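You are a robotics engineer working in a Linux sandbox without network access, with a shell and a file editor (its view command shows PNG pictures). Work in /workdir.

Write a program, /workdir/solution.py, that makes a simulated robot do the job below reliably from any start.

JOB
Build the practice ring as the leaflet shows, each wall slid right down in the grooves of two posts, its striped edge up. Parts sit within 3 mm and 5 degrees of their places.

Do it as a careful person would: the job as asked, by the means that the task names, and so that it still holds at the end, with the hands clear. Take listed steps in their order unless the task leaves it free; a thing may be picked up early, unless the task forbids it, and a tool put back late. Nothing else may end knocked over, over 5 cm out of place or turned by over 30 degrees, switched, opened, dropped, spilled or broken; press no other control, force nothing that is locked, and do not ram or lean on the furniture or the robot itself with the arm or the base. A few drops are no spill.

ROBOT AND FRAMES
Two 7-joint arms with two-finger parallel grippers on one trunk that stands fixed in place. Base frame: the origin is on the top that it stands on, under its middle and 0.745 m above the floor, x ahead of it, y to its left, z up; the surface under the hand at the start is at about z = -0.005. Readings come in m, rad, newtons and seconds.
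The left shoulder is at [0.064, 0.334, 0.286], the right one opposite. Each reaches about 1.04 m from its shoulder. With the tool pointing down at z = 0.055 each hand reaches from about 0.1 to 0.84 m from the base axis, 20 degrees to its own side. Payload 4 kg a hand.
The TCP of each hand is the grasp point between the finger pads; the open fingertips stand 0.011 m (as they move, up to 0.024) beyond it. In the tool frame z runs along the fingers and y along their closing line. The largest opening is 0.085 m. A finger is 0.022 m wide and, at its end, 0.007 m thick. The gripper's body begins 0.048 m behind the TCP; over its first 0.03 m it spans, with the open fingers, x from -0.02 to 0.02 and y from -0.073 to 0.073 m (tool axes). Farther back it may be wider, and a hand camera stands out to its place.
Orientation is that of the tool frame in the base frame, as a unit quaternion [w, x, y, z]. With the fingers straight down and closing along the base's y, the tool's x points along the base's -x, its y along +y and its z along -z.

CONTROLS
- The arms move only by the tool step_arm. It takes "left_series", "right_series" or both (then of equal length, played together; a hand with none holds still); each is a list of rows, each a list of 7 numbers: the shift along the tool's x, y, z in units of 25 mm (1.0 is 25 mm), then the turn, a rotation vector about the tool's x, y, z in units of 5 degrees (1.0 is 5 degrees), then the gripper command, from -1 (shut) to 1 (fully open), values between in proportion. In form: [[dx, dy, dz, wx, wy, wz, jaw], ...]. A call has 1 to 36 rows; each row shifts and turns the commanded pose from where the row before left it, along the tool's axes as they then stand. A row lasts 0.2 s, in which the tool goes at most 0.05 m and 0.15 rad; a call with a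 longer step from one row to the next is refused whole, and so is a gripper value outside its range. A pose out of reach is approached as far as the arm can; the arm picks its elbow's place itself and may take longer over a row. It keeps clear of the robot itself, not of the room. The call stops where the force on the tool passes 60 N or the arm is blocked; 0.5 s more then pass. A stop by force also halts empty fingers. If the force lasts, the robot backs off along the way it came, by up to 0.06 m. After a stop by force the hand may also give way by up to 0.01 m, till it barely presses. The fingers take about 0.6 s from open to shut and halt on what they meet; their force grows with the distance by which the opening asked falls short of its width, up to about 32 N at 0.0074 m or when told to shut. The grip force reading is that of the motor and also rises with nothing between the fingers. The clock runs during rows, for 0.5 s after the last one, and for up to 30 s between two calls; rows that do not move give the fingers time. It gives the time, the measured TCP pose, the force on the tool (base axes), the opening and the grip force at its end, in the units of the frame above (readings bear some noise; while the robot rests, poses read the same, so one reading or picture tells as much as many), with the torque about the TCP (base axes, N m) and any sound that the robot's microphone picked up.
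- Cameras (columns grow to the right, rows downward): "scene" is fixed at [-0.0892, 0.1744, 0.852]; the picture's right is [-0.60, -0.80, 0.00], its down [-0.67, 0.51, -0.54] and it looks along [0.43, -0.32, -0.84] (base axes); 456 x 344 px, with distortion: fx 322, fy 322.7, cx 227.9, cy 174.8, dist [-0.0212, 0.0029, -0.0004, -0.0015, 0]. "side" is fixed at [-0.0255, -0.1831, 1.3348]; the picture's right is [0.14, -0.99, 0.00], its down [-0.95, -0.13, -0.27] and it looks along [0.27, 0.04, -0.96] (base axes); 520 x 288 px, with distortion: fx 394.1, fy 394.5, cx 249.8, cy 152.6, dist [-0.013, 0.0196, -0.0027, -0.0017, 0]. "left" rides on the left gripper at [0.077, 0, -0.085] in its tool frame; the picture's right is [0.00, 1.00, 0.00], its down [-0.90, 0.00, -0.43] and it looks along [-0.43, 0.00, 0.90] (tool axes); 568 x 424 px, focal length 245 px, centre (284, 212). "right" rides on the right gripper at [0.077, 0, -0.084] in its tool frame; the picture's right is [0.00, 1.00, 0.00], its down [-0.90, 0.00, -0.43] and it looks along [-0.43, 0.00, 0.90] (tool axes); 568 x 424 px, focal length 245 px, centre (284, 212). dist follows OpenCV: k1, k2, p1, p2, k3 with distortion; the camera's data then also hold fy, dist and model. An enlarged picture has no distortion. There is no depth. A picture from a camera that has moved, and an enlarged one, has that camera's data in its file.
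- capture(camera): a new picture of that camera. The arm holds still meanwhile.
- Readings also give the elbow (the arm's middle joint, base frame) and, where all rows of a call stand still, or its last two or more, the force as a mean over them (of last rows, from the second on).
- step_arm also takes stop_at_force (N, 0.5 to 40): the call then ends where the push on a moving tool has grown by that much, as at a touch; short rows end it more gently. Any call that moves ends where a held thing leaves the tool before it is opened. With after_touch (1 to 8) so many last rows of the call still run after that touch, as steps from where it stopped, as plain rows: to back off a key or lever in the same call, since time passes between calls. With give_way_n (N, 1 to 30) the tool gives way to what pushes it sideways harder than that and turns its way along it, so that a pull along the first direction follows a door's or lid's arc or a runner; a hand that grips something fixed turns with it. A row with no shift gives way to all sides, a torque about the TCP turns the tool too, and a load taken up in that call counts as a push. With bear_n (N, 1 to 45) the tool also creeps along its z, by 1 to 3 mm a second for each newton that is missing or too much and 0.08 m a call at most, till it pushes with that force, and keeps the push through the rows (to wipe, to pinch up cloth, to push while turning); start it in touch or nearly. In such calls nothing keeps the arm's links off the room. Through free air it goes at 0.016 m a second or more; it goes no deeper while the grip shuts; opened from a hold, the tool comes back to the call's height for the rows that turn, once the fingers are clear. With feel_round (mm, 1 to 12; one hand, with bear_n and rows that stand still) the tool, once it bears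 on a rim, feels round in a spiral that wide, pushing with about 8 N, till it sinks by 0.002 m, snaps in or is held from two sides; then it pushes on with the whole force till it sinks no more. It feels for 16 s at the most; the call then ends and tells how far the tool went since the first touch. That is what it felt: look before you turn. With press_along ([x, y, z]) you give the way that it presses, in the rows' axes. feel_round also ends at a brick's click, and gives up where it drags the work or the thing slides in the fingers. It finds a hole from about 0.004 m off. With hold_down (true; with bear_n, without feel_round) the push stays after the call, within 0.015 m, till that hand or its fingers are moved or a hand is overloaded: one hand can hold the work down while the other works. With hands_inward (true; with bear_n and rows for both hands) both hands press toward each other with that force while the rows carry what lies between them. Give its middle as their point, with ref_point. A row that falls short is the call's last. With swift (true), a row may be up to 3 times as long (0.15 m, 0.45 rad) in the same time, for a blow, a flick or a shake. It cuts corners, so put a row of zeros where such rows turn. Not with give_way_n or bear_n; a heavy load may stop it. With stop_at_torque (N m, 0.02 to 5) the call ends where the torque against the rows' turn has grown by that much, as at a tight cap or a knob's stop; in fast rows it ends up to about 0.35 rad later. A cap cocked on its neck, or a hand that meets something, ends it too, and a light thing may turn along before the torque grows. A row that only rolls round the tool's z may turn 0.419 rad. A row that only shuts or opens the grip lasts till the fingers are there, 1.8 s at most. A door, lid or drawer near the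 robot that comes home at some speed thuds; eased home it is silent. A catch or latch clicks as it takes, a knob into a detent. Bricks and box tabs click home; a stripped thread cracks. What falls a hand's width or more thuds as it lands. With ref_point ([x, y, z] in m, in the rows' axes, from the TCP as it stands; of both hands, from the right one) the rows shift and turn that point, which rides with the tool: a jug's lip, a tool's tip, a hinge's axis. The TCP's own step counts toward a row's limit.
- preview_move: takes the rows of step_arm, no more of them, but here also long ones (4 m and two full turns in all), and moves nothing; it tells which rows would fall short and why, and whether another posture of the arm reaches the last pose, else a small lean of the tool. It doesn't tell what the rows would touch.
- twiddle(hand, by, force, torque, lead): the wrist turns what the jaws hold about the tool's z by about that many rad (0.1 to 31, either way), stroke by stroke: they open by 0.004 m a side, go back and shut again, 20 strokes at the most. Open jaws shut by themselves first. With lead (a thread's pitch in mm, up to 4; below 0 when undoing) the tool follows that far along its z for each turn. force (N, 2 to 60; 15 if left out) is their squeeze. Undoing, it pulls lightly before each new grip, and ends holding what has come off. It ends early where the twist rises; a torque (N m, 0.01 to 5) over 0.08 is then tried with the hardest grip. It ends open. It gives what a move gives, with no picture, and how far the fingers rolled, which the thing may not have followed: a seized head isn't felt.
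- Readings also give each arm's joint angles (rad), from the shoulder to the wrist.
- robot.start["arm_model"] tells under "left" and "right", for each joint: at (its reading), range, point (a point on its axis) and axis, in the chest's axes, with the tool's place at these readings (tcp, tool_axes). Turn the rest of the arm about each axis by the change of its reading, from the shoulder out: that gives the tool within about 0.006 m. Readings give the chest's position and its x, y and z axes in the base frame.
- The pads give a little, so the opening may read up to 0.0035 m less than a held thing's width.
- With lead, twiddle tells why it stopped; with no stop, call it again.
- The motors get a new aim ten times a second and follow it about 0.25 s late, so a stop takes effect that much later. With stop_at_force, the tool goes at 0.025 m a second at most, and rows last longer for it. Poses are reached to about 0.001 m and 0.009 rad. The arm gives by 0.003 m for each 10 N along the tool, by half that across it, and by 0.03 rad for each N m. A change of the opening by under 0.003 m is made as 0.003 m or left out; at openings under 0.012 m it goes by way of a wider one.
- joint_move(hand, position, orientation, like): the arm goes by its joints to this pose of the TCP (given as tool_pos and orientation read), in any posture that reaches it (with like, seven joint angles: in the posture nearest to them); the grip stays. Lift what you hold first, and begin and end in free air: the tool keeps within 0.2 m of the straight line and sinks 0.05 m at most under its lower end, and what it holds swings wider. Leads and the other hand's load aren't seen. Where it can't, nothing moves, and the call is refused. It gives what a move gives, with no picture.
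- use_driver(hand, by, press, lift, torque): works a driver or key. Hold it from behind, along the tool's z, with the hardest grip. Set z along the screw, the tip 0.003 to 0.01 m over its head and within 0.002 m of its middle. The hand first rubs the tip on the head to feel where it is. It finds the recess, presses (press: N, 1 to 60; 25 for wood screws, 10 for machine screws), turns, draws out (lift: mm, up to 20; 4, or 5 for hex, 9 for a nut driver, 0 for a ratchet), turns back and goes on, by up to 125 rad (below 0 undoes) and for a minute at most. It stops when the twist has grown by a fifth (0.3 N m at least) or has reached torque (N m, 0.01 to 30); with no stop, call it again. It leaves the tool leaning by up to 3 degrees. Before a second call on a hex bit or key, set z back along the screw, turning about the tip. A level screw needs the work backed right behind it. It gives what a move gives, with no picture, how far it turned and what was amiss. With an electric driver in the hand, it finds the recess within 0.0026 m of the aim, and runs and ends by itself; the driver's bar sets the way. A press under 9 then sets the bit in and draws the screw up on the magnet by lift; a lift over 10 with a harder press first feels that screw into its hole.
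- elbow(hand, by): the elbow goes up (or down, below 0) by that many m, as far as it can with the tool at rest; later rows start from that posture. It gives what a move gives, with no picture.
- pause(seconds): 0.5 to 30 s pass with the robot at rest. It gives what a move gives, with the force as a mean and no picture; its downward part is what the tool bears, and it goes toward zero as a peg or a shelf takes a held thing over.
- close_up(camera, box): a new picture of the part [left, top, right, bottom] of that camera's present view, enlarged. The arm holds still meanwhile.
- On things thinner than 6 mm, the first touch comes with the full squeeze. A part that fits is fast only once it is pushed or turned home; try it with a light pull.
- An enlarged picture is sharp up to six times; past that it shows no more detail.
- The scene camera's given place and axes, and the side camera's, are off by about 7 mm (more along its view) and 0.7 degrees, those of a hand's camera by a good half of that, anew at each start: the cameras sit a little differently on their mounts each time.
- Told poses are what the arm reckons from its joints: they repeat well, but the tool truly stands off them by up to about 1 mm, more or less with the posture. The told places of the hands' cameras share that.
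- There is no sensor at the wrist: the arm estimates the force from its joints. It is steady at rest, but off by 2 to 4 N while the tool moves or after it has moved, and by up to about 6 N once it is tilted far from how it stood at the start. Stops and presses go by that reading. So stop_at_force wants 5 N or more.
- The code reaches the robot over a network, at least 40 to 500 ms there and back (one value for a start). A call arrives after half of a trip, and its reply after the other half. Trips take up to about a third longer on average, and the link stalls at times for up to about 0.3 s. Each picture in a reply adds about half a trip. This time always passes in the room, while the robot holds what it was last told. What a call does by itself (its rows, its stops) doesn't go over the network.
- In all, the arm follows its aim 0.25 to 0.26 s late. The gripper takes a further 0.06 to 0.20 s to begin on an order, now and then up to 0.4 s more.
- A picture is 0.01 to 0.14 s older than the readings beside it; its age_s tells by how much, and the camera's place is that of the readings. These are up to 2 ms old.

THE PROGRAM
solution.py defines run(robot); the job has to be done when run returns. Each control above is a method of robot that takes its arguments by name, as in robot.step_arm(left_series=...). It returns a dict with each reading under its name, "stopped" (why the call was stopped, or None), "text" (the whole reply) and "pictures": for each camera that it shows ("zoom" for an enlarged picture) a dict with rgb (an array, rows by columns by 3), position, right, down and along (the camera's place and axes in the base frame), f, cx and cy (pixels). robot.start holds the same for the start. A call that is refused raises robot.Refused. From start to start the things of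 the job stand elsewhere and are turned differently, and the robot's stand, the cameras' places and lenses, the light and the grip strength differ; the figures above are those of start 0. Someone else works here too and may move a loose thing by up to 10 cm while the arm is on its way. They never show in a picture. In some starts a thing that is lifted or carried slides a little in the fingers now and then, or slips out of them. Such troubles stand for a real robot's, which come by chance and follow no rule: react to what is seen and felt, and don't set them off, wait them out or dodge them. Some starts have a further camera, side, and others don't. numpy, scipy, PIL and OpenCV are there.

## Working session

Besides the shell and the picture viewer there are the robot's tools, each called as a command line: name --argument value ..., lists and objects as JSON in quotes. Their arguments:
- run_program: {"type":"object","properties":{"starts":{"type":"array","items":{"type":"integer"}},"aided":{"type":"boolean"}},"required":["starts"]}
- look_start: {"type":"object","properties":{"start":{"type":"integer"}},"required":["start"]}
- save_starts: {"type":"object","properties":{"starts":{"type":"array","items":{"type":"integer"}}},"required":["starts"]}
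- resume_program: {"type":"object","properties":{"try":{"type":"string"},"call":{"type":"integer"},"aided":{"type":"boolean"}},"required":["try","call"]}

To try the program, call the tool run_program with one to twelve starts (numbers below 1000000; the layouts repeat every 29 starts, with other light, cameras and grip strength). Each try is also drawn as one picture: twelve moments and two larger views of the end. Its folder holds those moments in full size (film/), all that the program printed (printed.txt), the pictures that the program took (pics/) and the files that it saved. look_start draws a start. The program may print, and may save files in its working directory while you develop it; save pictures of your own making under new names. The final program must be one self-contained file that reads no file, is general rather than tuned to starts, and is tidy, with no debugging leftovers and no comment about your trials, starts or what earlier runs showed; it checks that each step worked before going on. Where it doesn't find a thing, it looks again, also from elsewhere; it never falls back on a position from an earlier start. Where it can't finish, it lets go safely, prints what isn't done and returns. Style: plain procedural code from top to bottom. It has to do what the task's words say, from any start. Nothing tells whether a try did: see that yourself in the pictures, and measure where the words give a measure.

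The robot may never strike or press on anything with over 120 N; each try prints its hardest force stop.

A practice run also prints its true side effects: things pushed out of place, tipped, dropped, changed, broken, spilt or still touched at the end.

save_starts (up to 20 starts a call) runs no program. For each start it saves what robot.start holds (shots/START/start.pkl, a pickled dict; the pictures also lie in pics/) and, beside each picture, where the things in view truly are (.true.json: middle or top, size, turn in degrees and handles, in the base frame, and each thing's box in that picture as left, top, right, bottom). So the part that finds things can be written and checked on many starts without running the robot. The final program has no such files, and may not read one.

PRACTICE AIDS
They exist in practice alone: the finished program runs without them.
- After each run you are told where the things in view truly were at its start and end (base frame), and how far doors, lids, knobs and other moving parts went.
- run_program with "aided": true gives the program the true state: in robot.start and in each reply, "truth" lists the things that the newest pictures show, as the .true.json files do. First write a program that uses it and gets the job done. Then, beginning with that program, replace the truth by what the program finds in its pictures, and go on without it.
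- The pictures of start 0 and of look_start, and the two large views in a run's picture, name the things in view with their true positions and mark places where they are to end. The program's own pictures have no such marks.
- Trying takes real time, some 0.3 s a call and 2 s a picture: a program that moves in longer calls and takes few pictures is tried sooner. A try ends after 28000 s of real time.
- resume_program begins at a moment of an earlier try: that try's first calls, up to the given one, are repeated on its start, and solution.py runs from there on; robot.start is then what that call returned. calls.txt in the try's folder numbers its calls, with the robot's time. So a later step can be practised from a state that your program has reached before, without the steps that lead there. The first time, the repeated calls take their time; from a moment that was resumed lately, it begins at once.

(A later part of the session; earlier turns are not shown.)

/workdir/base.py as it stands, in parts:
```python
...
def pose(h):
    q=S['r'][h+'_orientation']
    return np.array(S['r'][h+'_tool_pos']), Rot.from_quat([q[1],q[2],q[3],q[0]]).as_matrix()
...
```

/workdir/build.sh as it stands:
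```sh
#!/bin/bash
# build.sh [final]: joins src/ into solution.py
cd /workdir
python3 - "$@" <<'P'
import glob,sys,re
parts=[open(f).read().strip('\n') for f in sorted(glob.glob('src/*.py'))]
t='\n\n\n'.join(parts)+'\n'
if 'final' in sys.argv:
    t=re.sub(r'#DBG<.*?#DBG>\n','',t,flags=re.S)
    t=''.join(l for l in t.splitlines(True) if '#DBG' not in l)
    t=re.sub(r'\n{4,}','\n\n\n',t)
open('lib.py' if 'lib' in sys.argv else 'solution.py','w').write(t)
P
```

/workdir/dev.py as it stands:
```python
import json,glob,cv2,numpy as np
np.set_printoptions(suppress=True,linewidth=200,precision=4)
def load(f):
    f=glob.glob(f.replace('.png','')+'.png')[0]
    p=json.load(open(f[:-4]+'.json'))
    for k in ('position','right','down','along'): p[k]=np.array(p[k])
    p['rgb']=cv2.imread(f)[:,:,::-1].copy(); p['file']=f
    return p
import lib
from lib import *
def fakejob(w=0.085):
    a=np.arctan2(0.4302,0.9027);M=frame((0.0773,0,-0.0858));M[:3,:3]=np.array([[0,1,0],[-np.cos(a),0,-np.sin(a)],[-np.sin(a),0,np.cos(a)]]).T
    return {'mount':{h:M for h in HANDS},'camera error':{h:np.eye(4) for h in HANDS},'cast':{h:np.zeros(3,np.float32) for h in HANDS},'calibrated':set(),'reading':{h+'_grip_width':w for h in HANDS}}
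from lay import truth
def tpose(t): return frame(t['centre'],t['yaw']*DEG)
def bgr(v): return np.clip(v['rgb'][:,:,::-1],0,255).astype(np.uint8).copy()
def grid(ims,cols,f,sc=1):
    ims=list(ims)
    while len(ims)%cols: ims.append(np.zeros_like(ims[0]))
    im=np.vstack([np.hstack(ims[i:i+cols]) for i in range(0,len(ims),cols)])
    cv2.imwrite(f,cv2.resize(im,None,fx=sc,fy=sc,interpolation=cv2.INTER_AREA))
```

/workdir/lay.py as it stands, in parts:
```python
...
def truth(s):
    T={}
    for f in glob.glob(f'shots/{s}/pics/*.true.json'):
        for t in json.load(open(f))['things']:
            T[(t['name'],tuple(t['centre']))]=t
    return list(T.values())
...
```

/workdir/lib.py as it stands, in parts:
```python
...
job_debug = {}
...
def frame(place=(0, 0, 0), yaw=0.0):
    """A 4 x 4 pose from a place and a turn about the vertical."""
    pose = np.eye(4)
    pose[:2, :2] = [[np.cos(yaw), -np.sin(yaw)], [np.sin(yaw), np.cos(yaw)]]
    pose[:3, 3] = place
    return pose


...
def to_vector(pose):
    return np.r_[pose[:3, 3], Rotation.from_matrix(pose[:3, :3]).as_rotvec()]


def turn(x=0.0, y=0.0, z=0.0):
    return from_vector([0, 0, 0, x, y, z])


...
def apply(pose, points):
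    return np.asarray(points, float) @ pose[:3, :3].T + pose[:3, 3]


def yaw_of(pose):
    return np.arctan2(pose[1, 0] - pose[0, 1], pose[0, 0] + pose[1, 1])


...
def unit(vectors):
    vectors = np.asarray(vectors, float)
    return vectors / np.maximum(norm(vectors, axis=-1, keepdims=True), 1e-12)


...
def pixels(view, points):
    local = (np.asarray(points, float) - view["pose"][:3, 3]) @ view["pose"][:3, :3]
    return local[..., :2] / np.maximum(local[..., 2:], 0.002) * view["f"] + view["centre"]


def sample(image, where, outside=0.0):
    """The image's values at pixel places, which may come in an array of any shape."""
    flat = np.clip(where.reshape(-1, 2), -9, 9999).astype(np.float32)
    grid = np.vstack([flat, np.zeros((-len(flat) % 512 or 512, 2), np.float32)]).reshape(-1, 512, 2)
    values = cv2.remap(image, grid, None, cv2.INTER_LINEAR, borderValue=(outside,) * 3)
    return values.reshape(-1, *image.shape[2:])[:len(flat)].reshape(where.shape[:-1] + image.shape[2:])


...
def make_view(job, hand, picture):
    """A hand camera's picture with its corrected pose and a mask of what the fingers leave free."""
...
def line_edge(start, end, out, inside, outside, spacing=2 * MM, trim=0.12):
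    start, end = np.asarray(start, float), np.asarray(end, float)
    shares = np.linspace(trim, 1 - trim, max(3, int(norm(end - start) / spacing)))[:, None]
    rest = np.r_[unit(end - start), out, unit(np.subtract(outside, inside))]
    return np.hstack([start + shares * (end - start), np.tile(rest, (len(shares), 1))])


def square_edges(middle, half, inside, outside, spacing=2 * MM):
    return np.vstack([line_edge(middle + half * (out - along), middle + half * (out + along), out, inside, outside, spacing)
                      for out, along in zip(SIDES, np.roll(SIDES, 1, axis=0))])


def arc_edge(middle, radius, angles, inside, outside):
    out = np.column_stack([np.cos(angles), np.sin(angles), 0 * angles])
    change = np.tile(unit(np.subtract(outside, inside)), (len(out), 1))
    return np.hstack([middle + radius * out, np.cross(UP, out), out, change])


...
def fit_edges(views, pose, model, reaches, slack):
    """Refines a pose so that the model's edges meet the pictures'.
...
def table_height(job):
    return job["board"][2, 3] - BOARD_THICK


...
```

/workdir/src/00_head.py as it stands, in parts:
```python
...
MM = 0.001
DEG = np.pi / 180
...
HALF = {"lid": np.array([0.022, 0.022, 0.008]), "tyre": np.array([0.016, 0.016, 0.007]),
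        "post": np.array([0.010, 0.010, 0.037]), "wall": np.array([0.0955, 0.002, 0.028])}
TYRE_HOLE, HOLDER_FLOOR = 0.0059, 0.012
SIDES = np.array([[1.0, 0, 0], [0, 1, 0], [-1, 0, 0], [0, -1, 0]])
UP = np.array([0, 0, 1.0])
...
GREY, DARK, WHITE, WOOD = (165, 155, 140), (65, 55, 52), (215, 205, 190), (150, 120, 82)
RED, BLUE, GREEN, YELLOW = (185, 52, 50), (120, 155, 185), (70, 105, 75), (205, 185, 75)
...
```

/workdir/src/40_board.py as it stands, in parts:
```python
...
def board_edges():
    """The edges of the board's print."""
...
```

View /workdir/v/a.png

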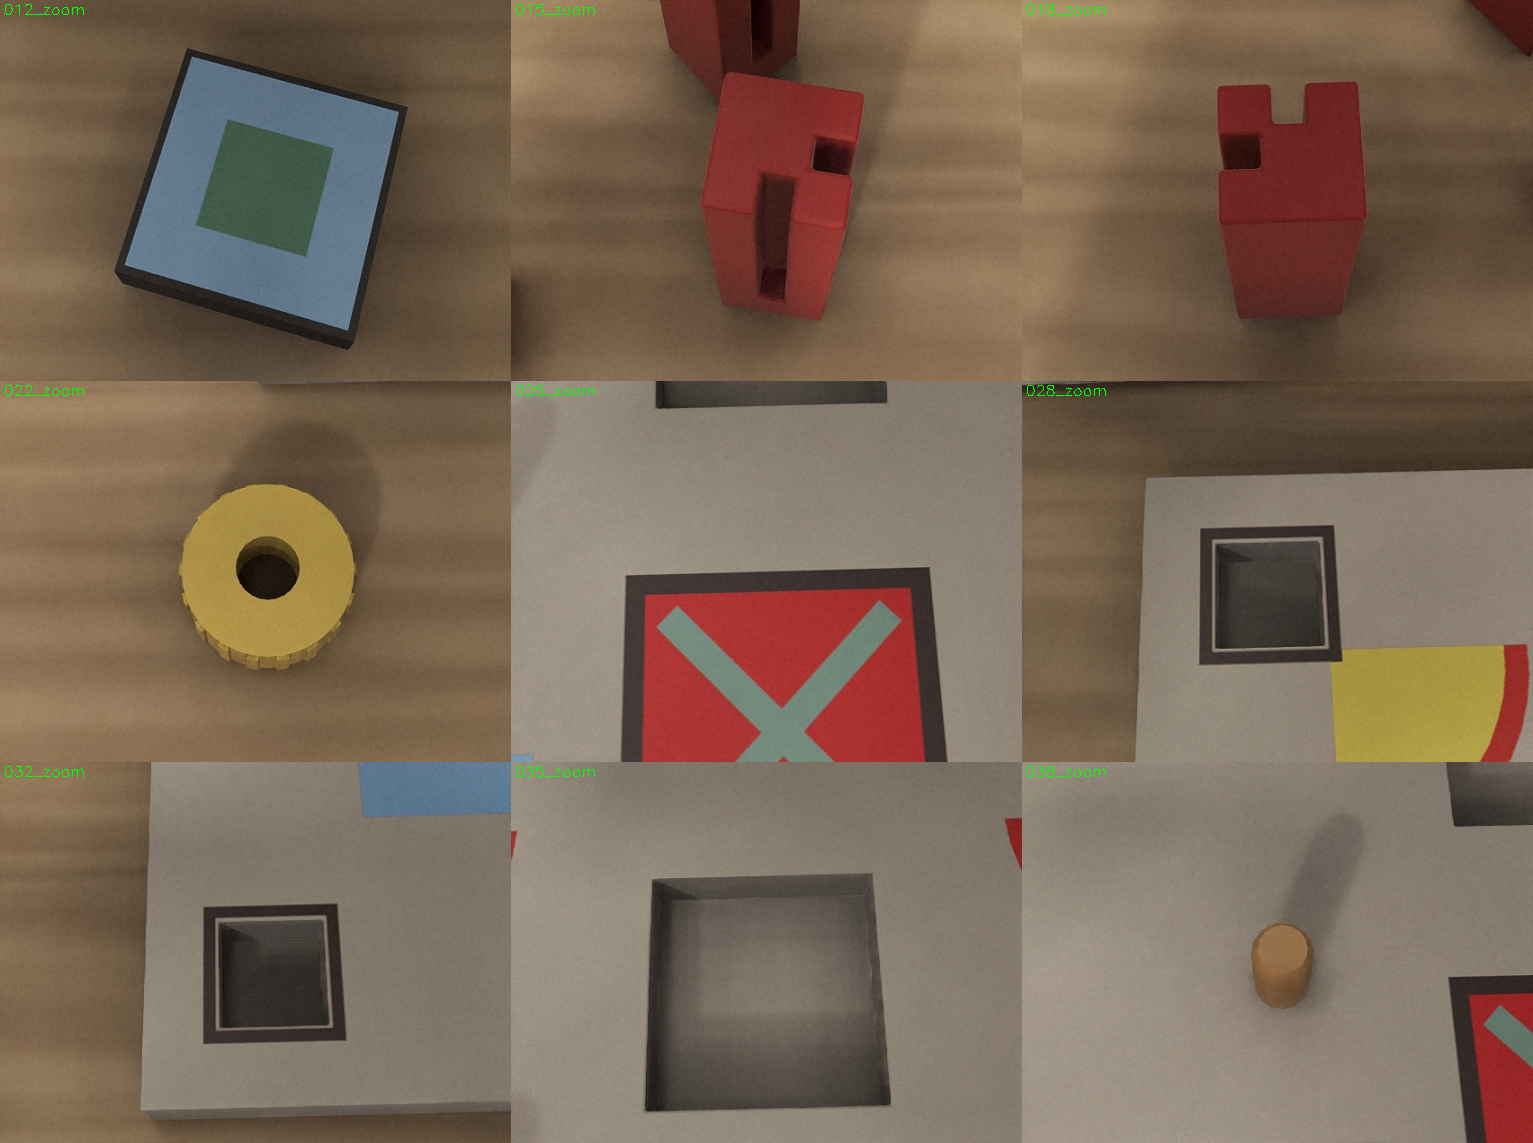

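View /workdir/v/b.png

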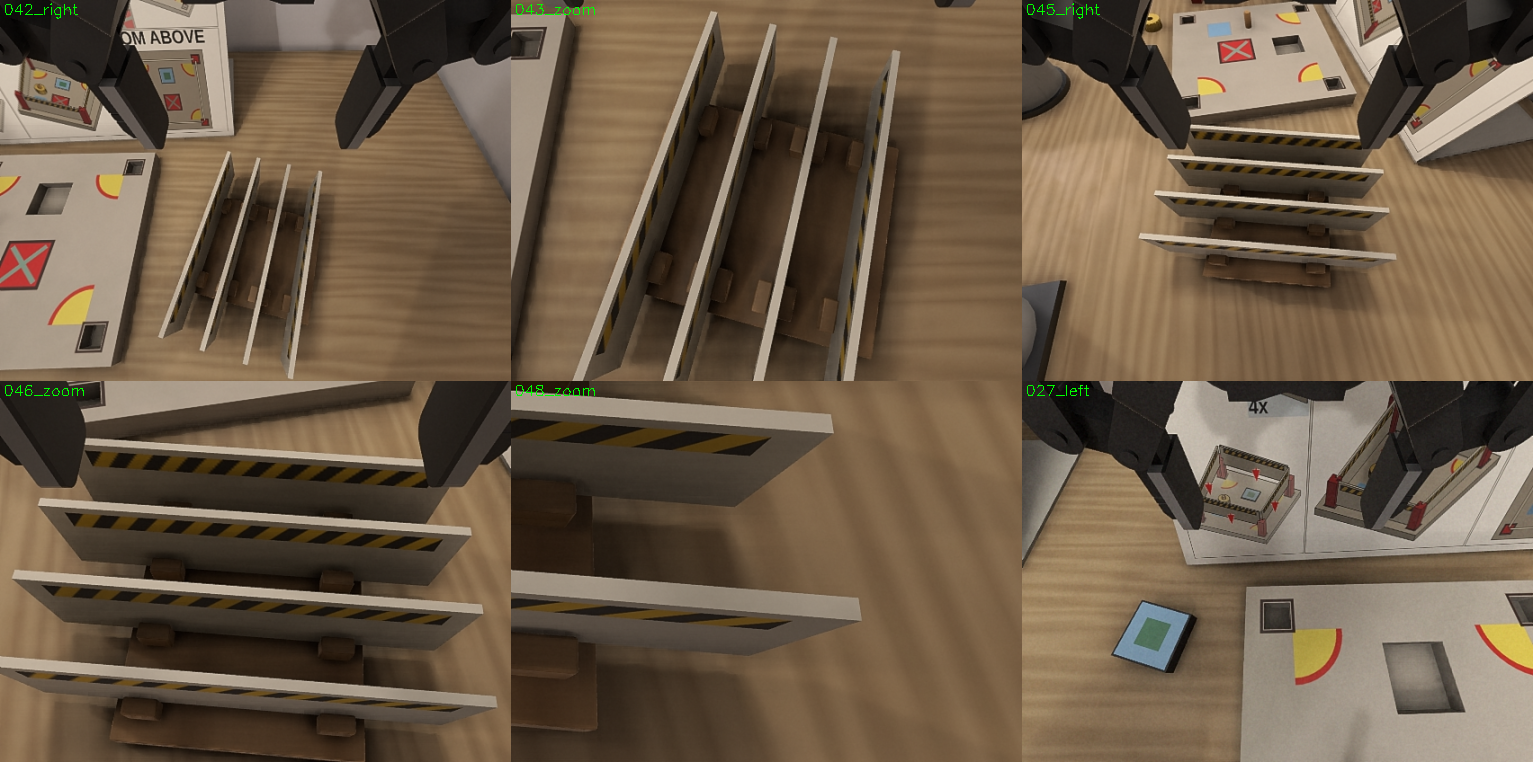

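```bash
cd /workdir && cat > src/55_measure.py <<'E'
# ---------------------------------------------------------------- measuring a part

def outline_edges(half, eye, change, spacings, rounding=0.0):
    """The outline of a box with rounded edges, as seen from the eye (in the box's frame)."""
    edges = []
    for axis, signs in itertools.product(range(3), itertools.product((-1.0, 1.0), repeat=2)):
        corner, along = np.insert(signs, axis, 0), np.eye(3)[axis]
        if np.sum(corner * eye > half) == 1:
            out = unit(np.cross(along, corner * half - eye))
            out *= np.sign(out @ corner)
            middle = corner * (half - rounding) + rounding * out
            edges.append(line_edge(middle - along * half, middle + along * half, out, 0, change, spacings[axis], 0.08))
    return np.vstack(edges)


def part_edges(kind, view, pose):
    """The edges of a part that this view can show."""
    half, eye = HALF[kind], apply(inv(pose), view["pose"][:3, 3])
    top = half[2] * UP
    if kind == "lid":
        return np.vstack([square_edges(top, 0.02057, BLUE, DARK), square_edges(top, 0.01035, GREEN, BLUE)])
    if kind == "tyre":
        angles = np.arange(0, 360, 9) * DEG
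        return np.vstack([arc_edge(top, TYRE_HOLE, angles, DARK, YELLOW), arc_edge(top, TYRE_FACE, angles, 0, (-6, -6, 4))])
    if kind == "post":
        edges = outline_edges(half, eye, (-3, 8, 5), np.array([0.8, 0.8, 2]) * MM, 0.6 * MM)
        return edges[abs(edges[:, :2]).min(axis=1) > 3.5 * MM]
    edges = outline_edges(half, eye, (-1, -2, -3), np.array([3, 0.4, 3]) * MM, 0.2 * MM)
    return edges[edges[:, 2] > 0.01]


def symmetric(kind):
    """Turns that leave the part's outline as it is."""
    return [frame(yaw=k * np.pi / 2) @ turn(x=flip) for flip in (0, np.pi) for k in range(0, 4, 2 if kind == "wall" else 1)]


def fit_part(views, kind, guess, reach, slack):
    """The part's pose near the guess and the share of its edges that the views bear out."""
    reaches = [width for width in np.array([12, 6, 3, 1.5, 0.7]) * MM if width <= reach] + [0.7 * MM]
    return fit_edges(views, guess, lambda view, pose: part_edges(kind, view, pose), reaches, slack)


def resting_slack(pose, level=5 * MM):
    """How far a part on a level surface may be off, in its own axes."""
    upright = abs(pose[2, :3])
    return np.r_[level * (1 - upright) + 0.3 * MM, 0.2 * upright + 0.002]


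def unevenness(view, pose, middle, along, across, normal):
    """How much a groove-sized patch differs from the face beside it, or None if it is hidden."""
    sight = unit(apply(inv(pose), view["pose"][:3, 3]) - middle)
    steps = np.array([-2, -1, 0, 1, 2, -6.5, -5, 5, 6.5]) * MM
    points = middle + steps[:, None, None] * across + np.linspace(-2, 2, 5)[:, None] * MM * along
    where = pixels(view, apply(pose, points))
    if sight @ normal < 0.3 or sample(view["open"], where).min() < 0.99:
        return None
    values = sample(view["hues"], where).mean(axis=1)
    return norm(values[:5] - np.median(values[5:], axis=0), axis=1).mean()


def orient_post(views, pose):
    """Turns a fitted post so that its grooves lie where the views show them. None if unclear."""
    sites = []
    for out, end in itertools.product(SIDES, (-1, 1)):
        across = np.cross(UP, out)
        sites += [(0.0073 * out + 0.037 * end * UP, out, across, end * UP), (0.01 * out + 0.031 * end * UP, UP, across, out),
                  (0.01 * out + 0.01 * end * UP, UP, across, out)]
    seen = [(site[0], unevenness(view, pose, *site)) for view in views for site in sites]
    seen = [(middle, np.clip(np.log(value / 0.1 + 1e-6), -1, 1)) for middle, value in seen if value is not None]
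    job_debug["sites"] = [((m * 1000).round().tolist(), round(float(v), 2)) for m, v in seen]  #DBG
    scored = []
    for spin in symmetric("post"):
        grooved = [max(x, y) > 0.005 and z > -0.023 for x, y, z in (apply(inv(spin), middle) for middle, _ in seen)]
        scored.append((sum(value for (_, value), yes in zip(seen, grooved) if yes), pose @ spin))
    scored.sort(key=lambda item: -item[0])
    job_debug["grooves"] = [round(float(s), 2) for s, _ in scored]  #DBG
    return scored[0][1] if scored[0][0] - scored[1][0] > 0.7 else None
E
sed -i 's/^TYRE_HOLE, HOLDER_FLOOR = .*/TYRE_HOLE, TYRE_FACE, HOLDER_FLOOR = 0.0059, 0.016, 0.012/' src/00_head.py
./build.sh lib
cat > t5.py <<'E'
from dev import *
import pickle,time
c=pickle.load(open('cal9.pkl','rb')); print(type(c), c if not isinstance(c,dict) else c.keys())
E
python3 t5.py; cat t2.py | head -40
```

```text
<class 'tuple'> (array([[ 0.023 ,  0.9997,  0.0026,  0.3378],
       [-0.9997,  0.023 , -0.0007,  0.0217],
       [-0.0008, -0.0026,  1.    ,  0.0109],
       [ 0.    ,  0.    ,  0.    ,  1.    ]]), array([[ 1.    , -0.0038,  0.0026,  0.0024],
       [ 0.0038,  1.    ,  0.0008, -0.0013],
       [-0.0026, -0.0008,  1.    ,  0.0037],
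       [ 0.    ,  0.    ,  0.    ,  1.    ]]), array([[ 0.1137,  0.0899,  0.    ],
       [ 0.1137,  0.0916,  0.    ],
       [ 0.1137,  0.0933,  0.    ],
       ...,
       [ 0.0919, -0.125 ,  0.    ],
       [ 0.0935, -0.125 ,  0.    ],
       [ 0.095 , -0.125 ,  0.    ]], shape=(1282, 3)))
from dev import *
import pickle,collections
D=pickle.load(open('D1.pkl','rb'))
A=collections.defaultdict(list)
for s,(job,fs) in D.items():
    T=truth(s)
    for h,f in fs:
        v=make_view(job,h,load(f))
        def add(n,P):
            w=pixels(v,P);ok=sample(v['open'],w)>.99;A[n]+=list(sample(v['hues'],w)[ok])
        for t in T:
            P=tpose(t);n=t['name']
            if 'post' in n: add('post',apply(P,[[x,y,z] for x in(-.005,.005) for y in(-.005,.005) for z in(-.03,0,.03)]))
            if 'lid' in n: add('lidblue',apply(P,SIDES*.016+UP*.008));add('lidgreen',apply(P,SIDES*.004+UP*.008))
            if 'small yellow' in n: add('tyre',apply(P,SIDES*.011+UP*.007));add('hole',apply(P,SIDES*.001+UP*.007))
            if 'ring wall' in n: add('walltop',apply(P,[[x,0,.028] for x in (-.05,0,.05)]))
            if 'board' in n:
                add('wood',apply(P,SIDES*.15-UP*.02));add('bred',apply(P,SIDES*.015+[0,-.028,-.002]));add('grey',apply(P,SIDES*.11+[0,0,-.002]));add('byel',apply(P,SIDES*.005+[0.075,.075,-.002]))
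for n,a in A.items(): print(n,len(a),*[np.percentile(np.array(a)[:,k],[3,15,50,85,97]).round(2) for k in range(3)])
print(hues(GREY))
# pole and arm feet: carve with the wood-coloured pixels
g=np.stack(np.meshgrid(np.arange(-.15,.15,.003),np.arange(-.12,.12,.003),np.arange(0,.4,.003),indexing='ij'),-1);cnt=0;free=0
for s,(job,fs) in D.items():
    for h,f in fs:
        v=make_view(job,h,load(f));w=pixels(v,g);ok=sample(v['open'],w)>.99;H=sample(v['hues'],w)
        cnt=cnt+ok;free=free+(ok&(H[...,1]>.27)&(H[...,0]>.12))
occ=(free<2)
ims=[cv2.resize((occ.any(a).T[::-1]*200).astype(np.uint8),None,fx=3,fy=3,interpolation=0) for a in (1,0)]
ims.append(cv2.resize((occ[50].T[::-1]*200).astype(np.uint8),None,fx=3,fy=3,interpolation=0))
cv2.imwrite('v/a.png',np.hstack(ims))
for k in range(2,100,6):
    o=g[:,:,k][occ[:,:,k]&(g[:,:,k,0]>-.03)];print(round(k*.003,3),o[:,0].max().round(3),o[:,1].min().round(3),o[:,1].max().round(3),end=' | ')
```

```bash
cd /workdir && cat >> dev.py <<'E'
def draw(v,kind,pose,im=None,col=(0,255,0)):
    im=bgr(v) if im is None else im
    e=part_edges(kind,v,pose) if kind!='board' else board_edges()
    w=pixels(v,apply(pose,e[:,:3]));ok=sample(v['open'],w)>.99
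    for p,o in zip(w,ok):
        if abs(p).max()<5000: cv2.circle(im,tuple((p*16).round().astype(int).tolist()),14,col if o else (255,0,255),-1,cv2.LINE_AA,4)
    return im
E
cat > t5.py <<'E'
from dev import *
import pickle,time
B,E,_=pickle.load(open('cal9.pkl','rb'));job=fakejob();job['camera error']['left']=E;job['calibrated']={'left'};job['board']=B
T=truth(9);ims=[];rng=np.random.default_rng(0)
for f,kind,n in (('012','lid','pit lid'),('015','post','corner post'),('018','post','corner post'),('022','tyre','small yellow tyre')):
    v=make_view(job,'left',load(f'runs/004_start9/pics/{f}_zoom'))
    t=min((t for t in T if t['name']==n),key=lambda t:norm(pixels(v,t['centre'])-[284,212]))
    g=frame(t['centre']+np.r_[rng.normal(0,.002,2),0]);g[2,3]=table_height(job)+HALF[kind][2]
    t0=time.time()
    fits=[fit_part([v],kind,g@frame(yaw=y*DEG),6*MM,resting_slack(g)) for y in range(0,90,15)]
    print(kind,[round(s,2) for _,s in fits],time.time()-t0)
    p,s=max(fits,key=lambda x:x[1])
    if kind=='post': p=orient_post([v],p);print(lib.job_debug)
    print(' vs truth',(p[:3,3]-t['centre'])*1000,yaw_of(p)/DEG,t['yaw'])
    q,s=fit_part([v],kind,p,1.5*MM,np.array([.005]*3+[.05]*3));print(' free',to_vector(inv(p)@q)*[1000,1000,1000,57,57,57],s)
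    ims.append(draw(v,kind,p))
grid(ims,2,'v/a.png')
E
python3 t5.py
```

```text
lid [np.float64(1.0), np.float64(1.0), np.float64(0.08), np.float64(1.0), np.float64(1.0), np.float64(1.0)] 0.11490249633789062
 vs truth [ 0.2505  0.7611 -0.058 ] -15.84062309075087 -16.0
 free [-0.0072  0.0047  0.0263  0.0518  0.0118  0.0025] 1.0
post [np.float64(0.97), np.float64(0.98), np.float64(0.43), np.float64(0.96), np.float64(0.97), np.float64(0.97)] 0.14172720909118652
{'sites': [([7.0, 0.0, 37.0], -0.79), ([0.0, 7.0, 37.0], -1.0), ([-7.0, 0.0, 37.0], 1.0), ([0.0, -7.0, 37.0], 1.0)], 'grooves': [2.0, 0.21, 0.0, 0.0, 0.0, 0.0, 0.0, -1.79]}
 vs truth [ 0.4432 -0.0633 -0.5005] 170.12547102321423 170.0
 free [-0.2863 -0.0443 -1.1696  0.0037 -0.2391  0.1079] 0.9850746268656716
post [np.float64(0.99), np.float64(0.99), np.float64(0.99), np.float64(0.37), np.float64(0.6), np.float64(0.99)] 0.1380751132965088
{'sites': [([7.0, 0.0, 37.0], 1.0), ([0.0, 7.0, 37.0], 1.0), ([-7.0, 0.0, 37.0], -1.0), ([0.0, -7.0, 37.0], -1.0)], 'grooves': [2.0, 0.0, 0.0, 0.0, 0.0, 0.0, 0.0, -2.0]}
 vs truth [ 0.0916  0.7376 -0.4332] 1.8314030085456061 2.0
 free [ 0.2607  0.022  -1.0158  0.0725  0.2217  0.0119] 0.9925373134328358
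tyre [np.float64(0.96), np.float64(0.95), np.float64(0.95), np.float64(0.96), np.float64(0.95), np.float64(0.95)] 0.1010892391204834
 vs truth [-0.1412  0.335  -0.0846] 0.7969730234573971 30.0
 free [-0.062   0.0309  0.254   0.2102  0.0353 -0.    ] 0.9625
```

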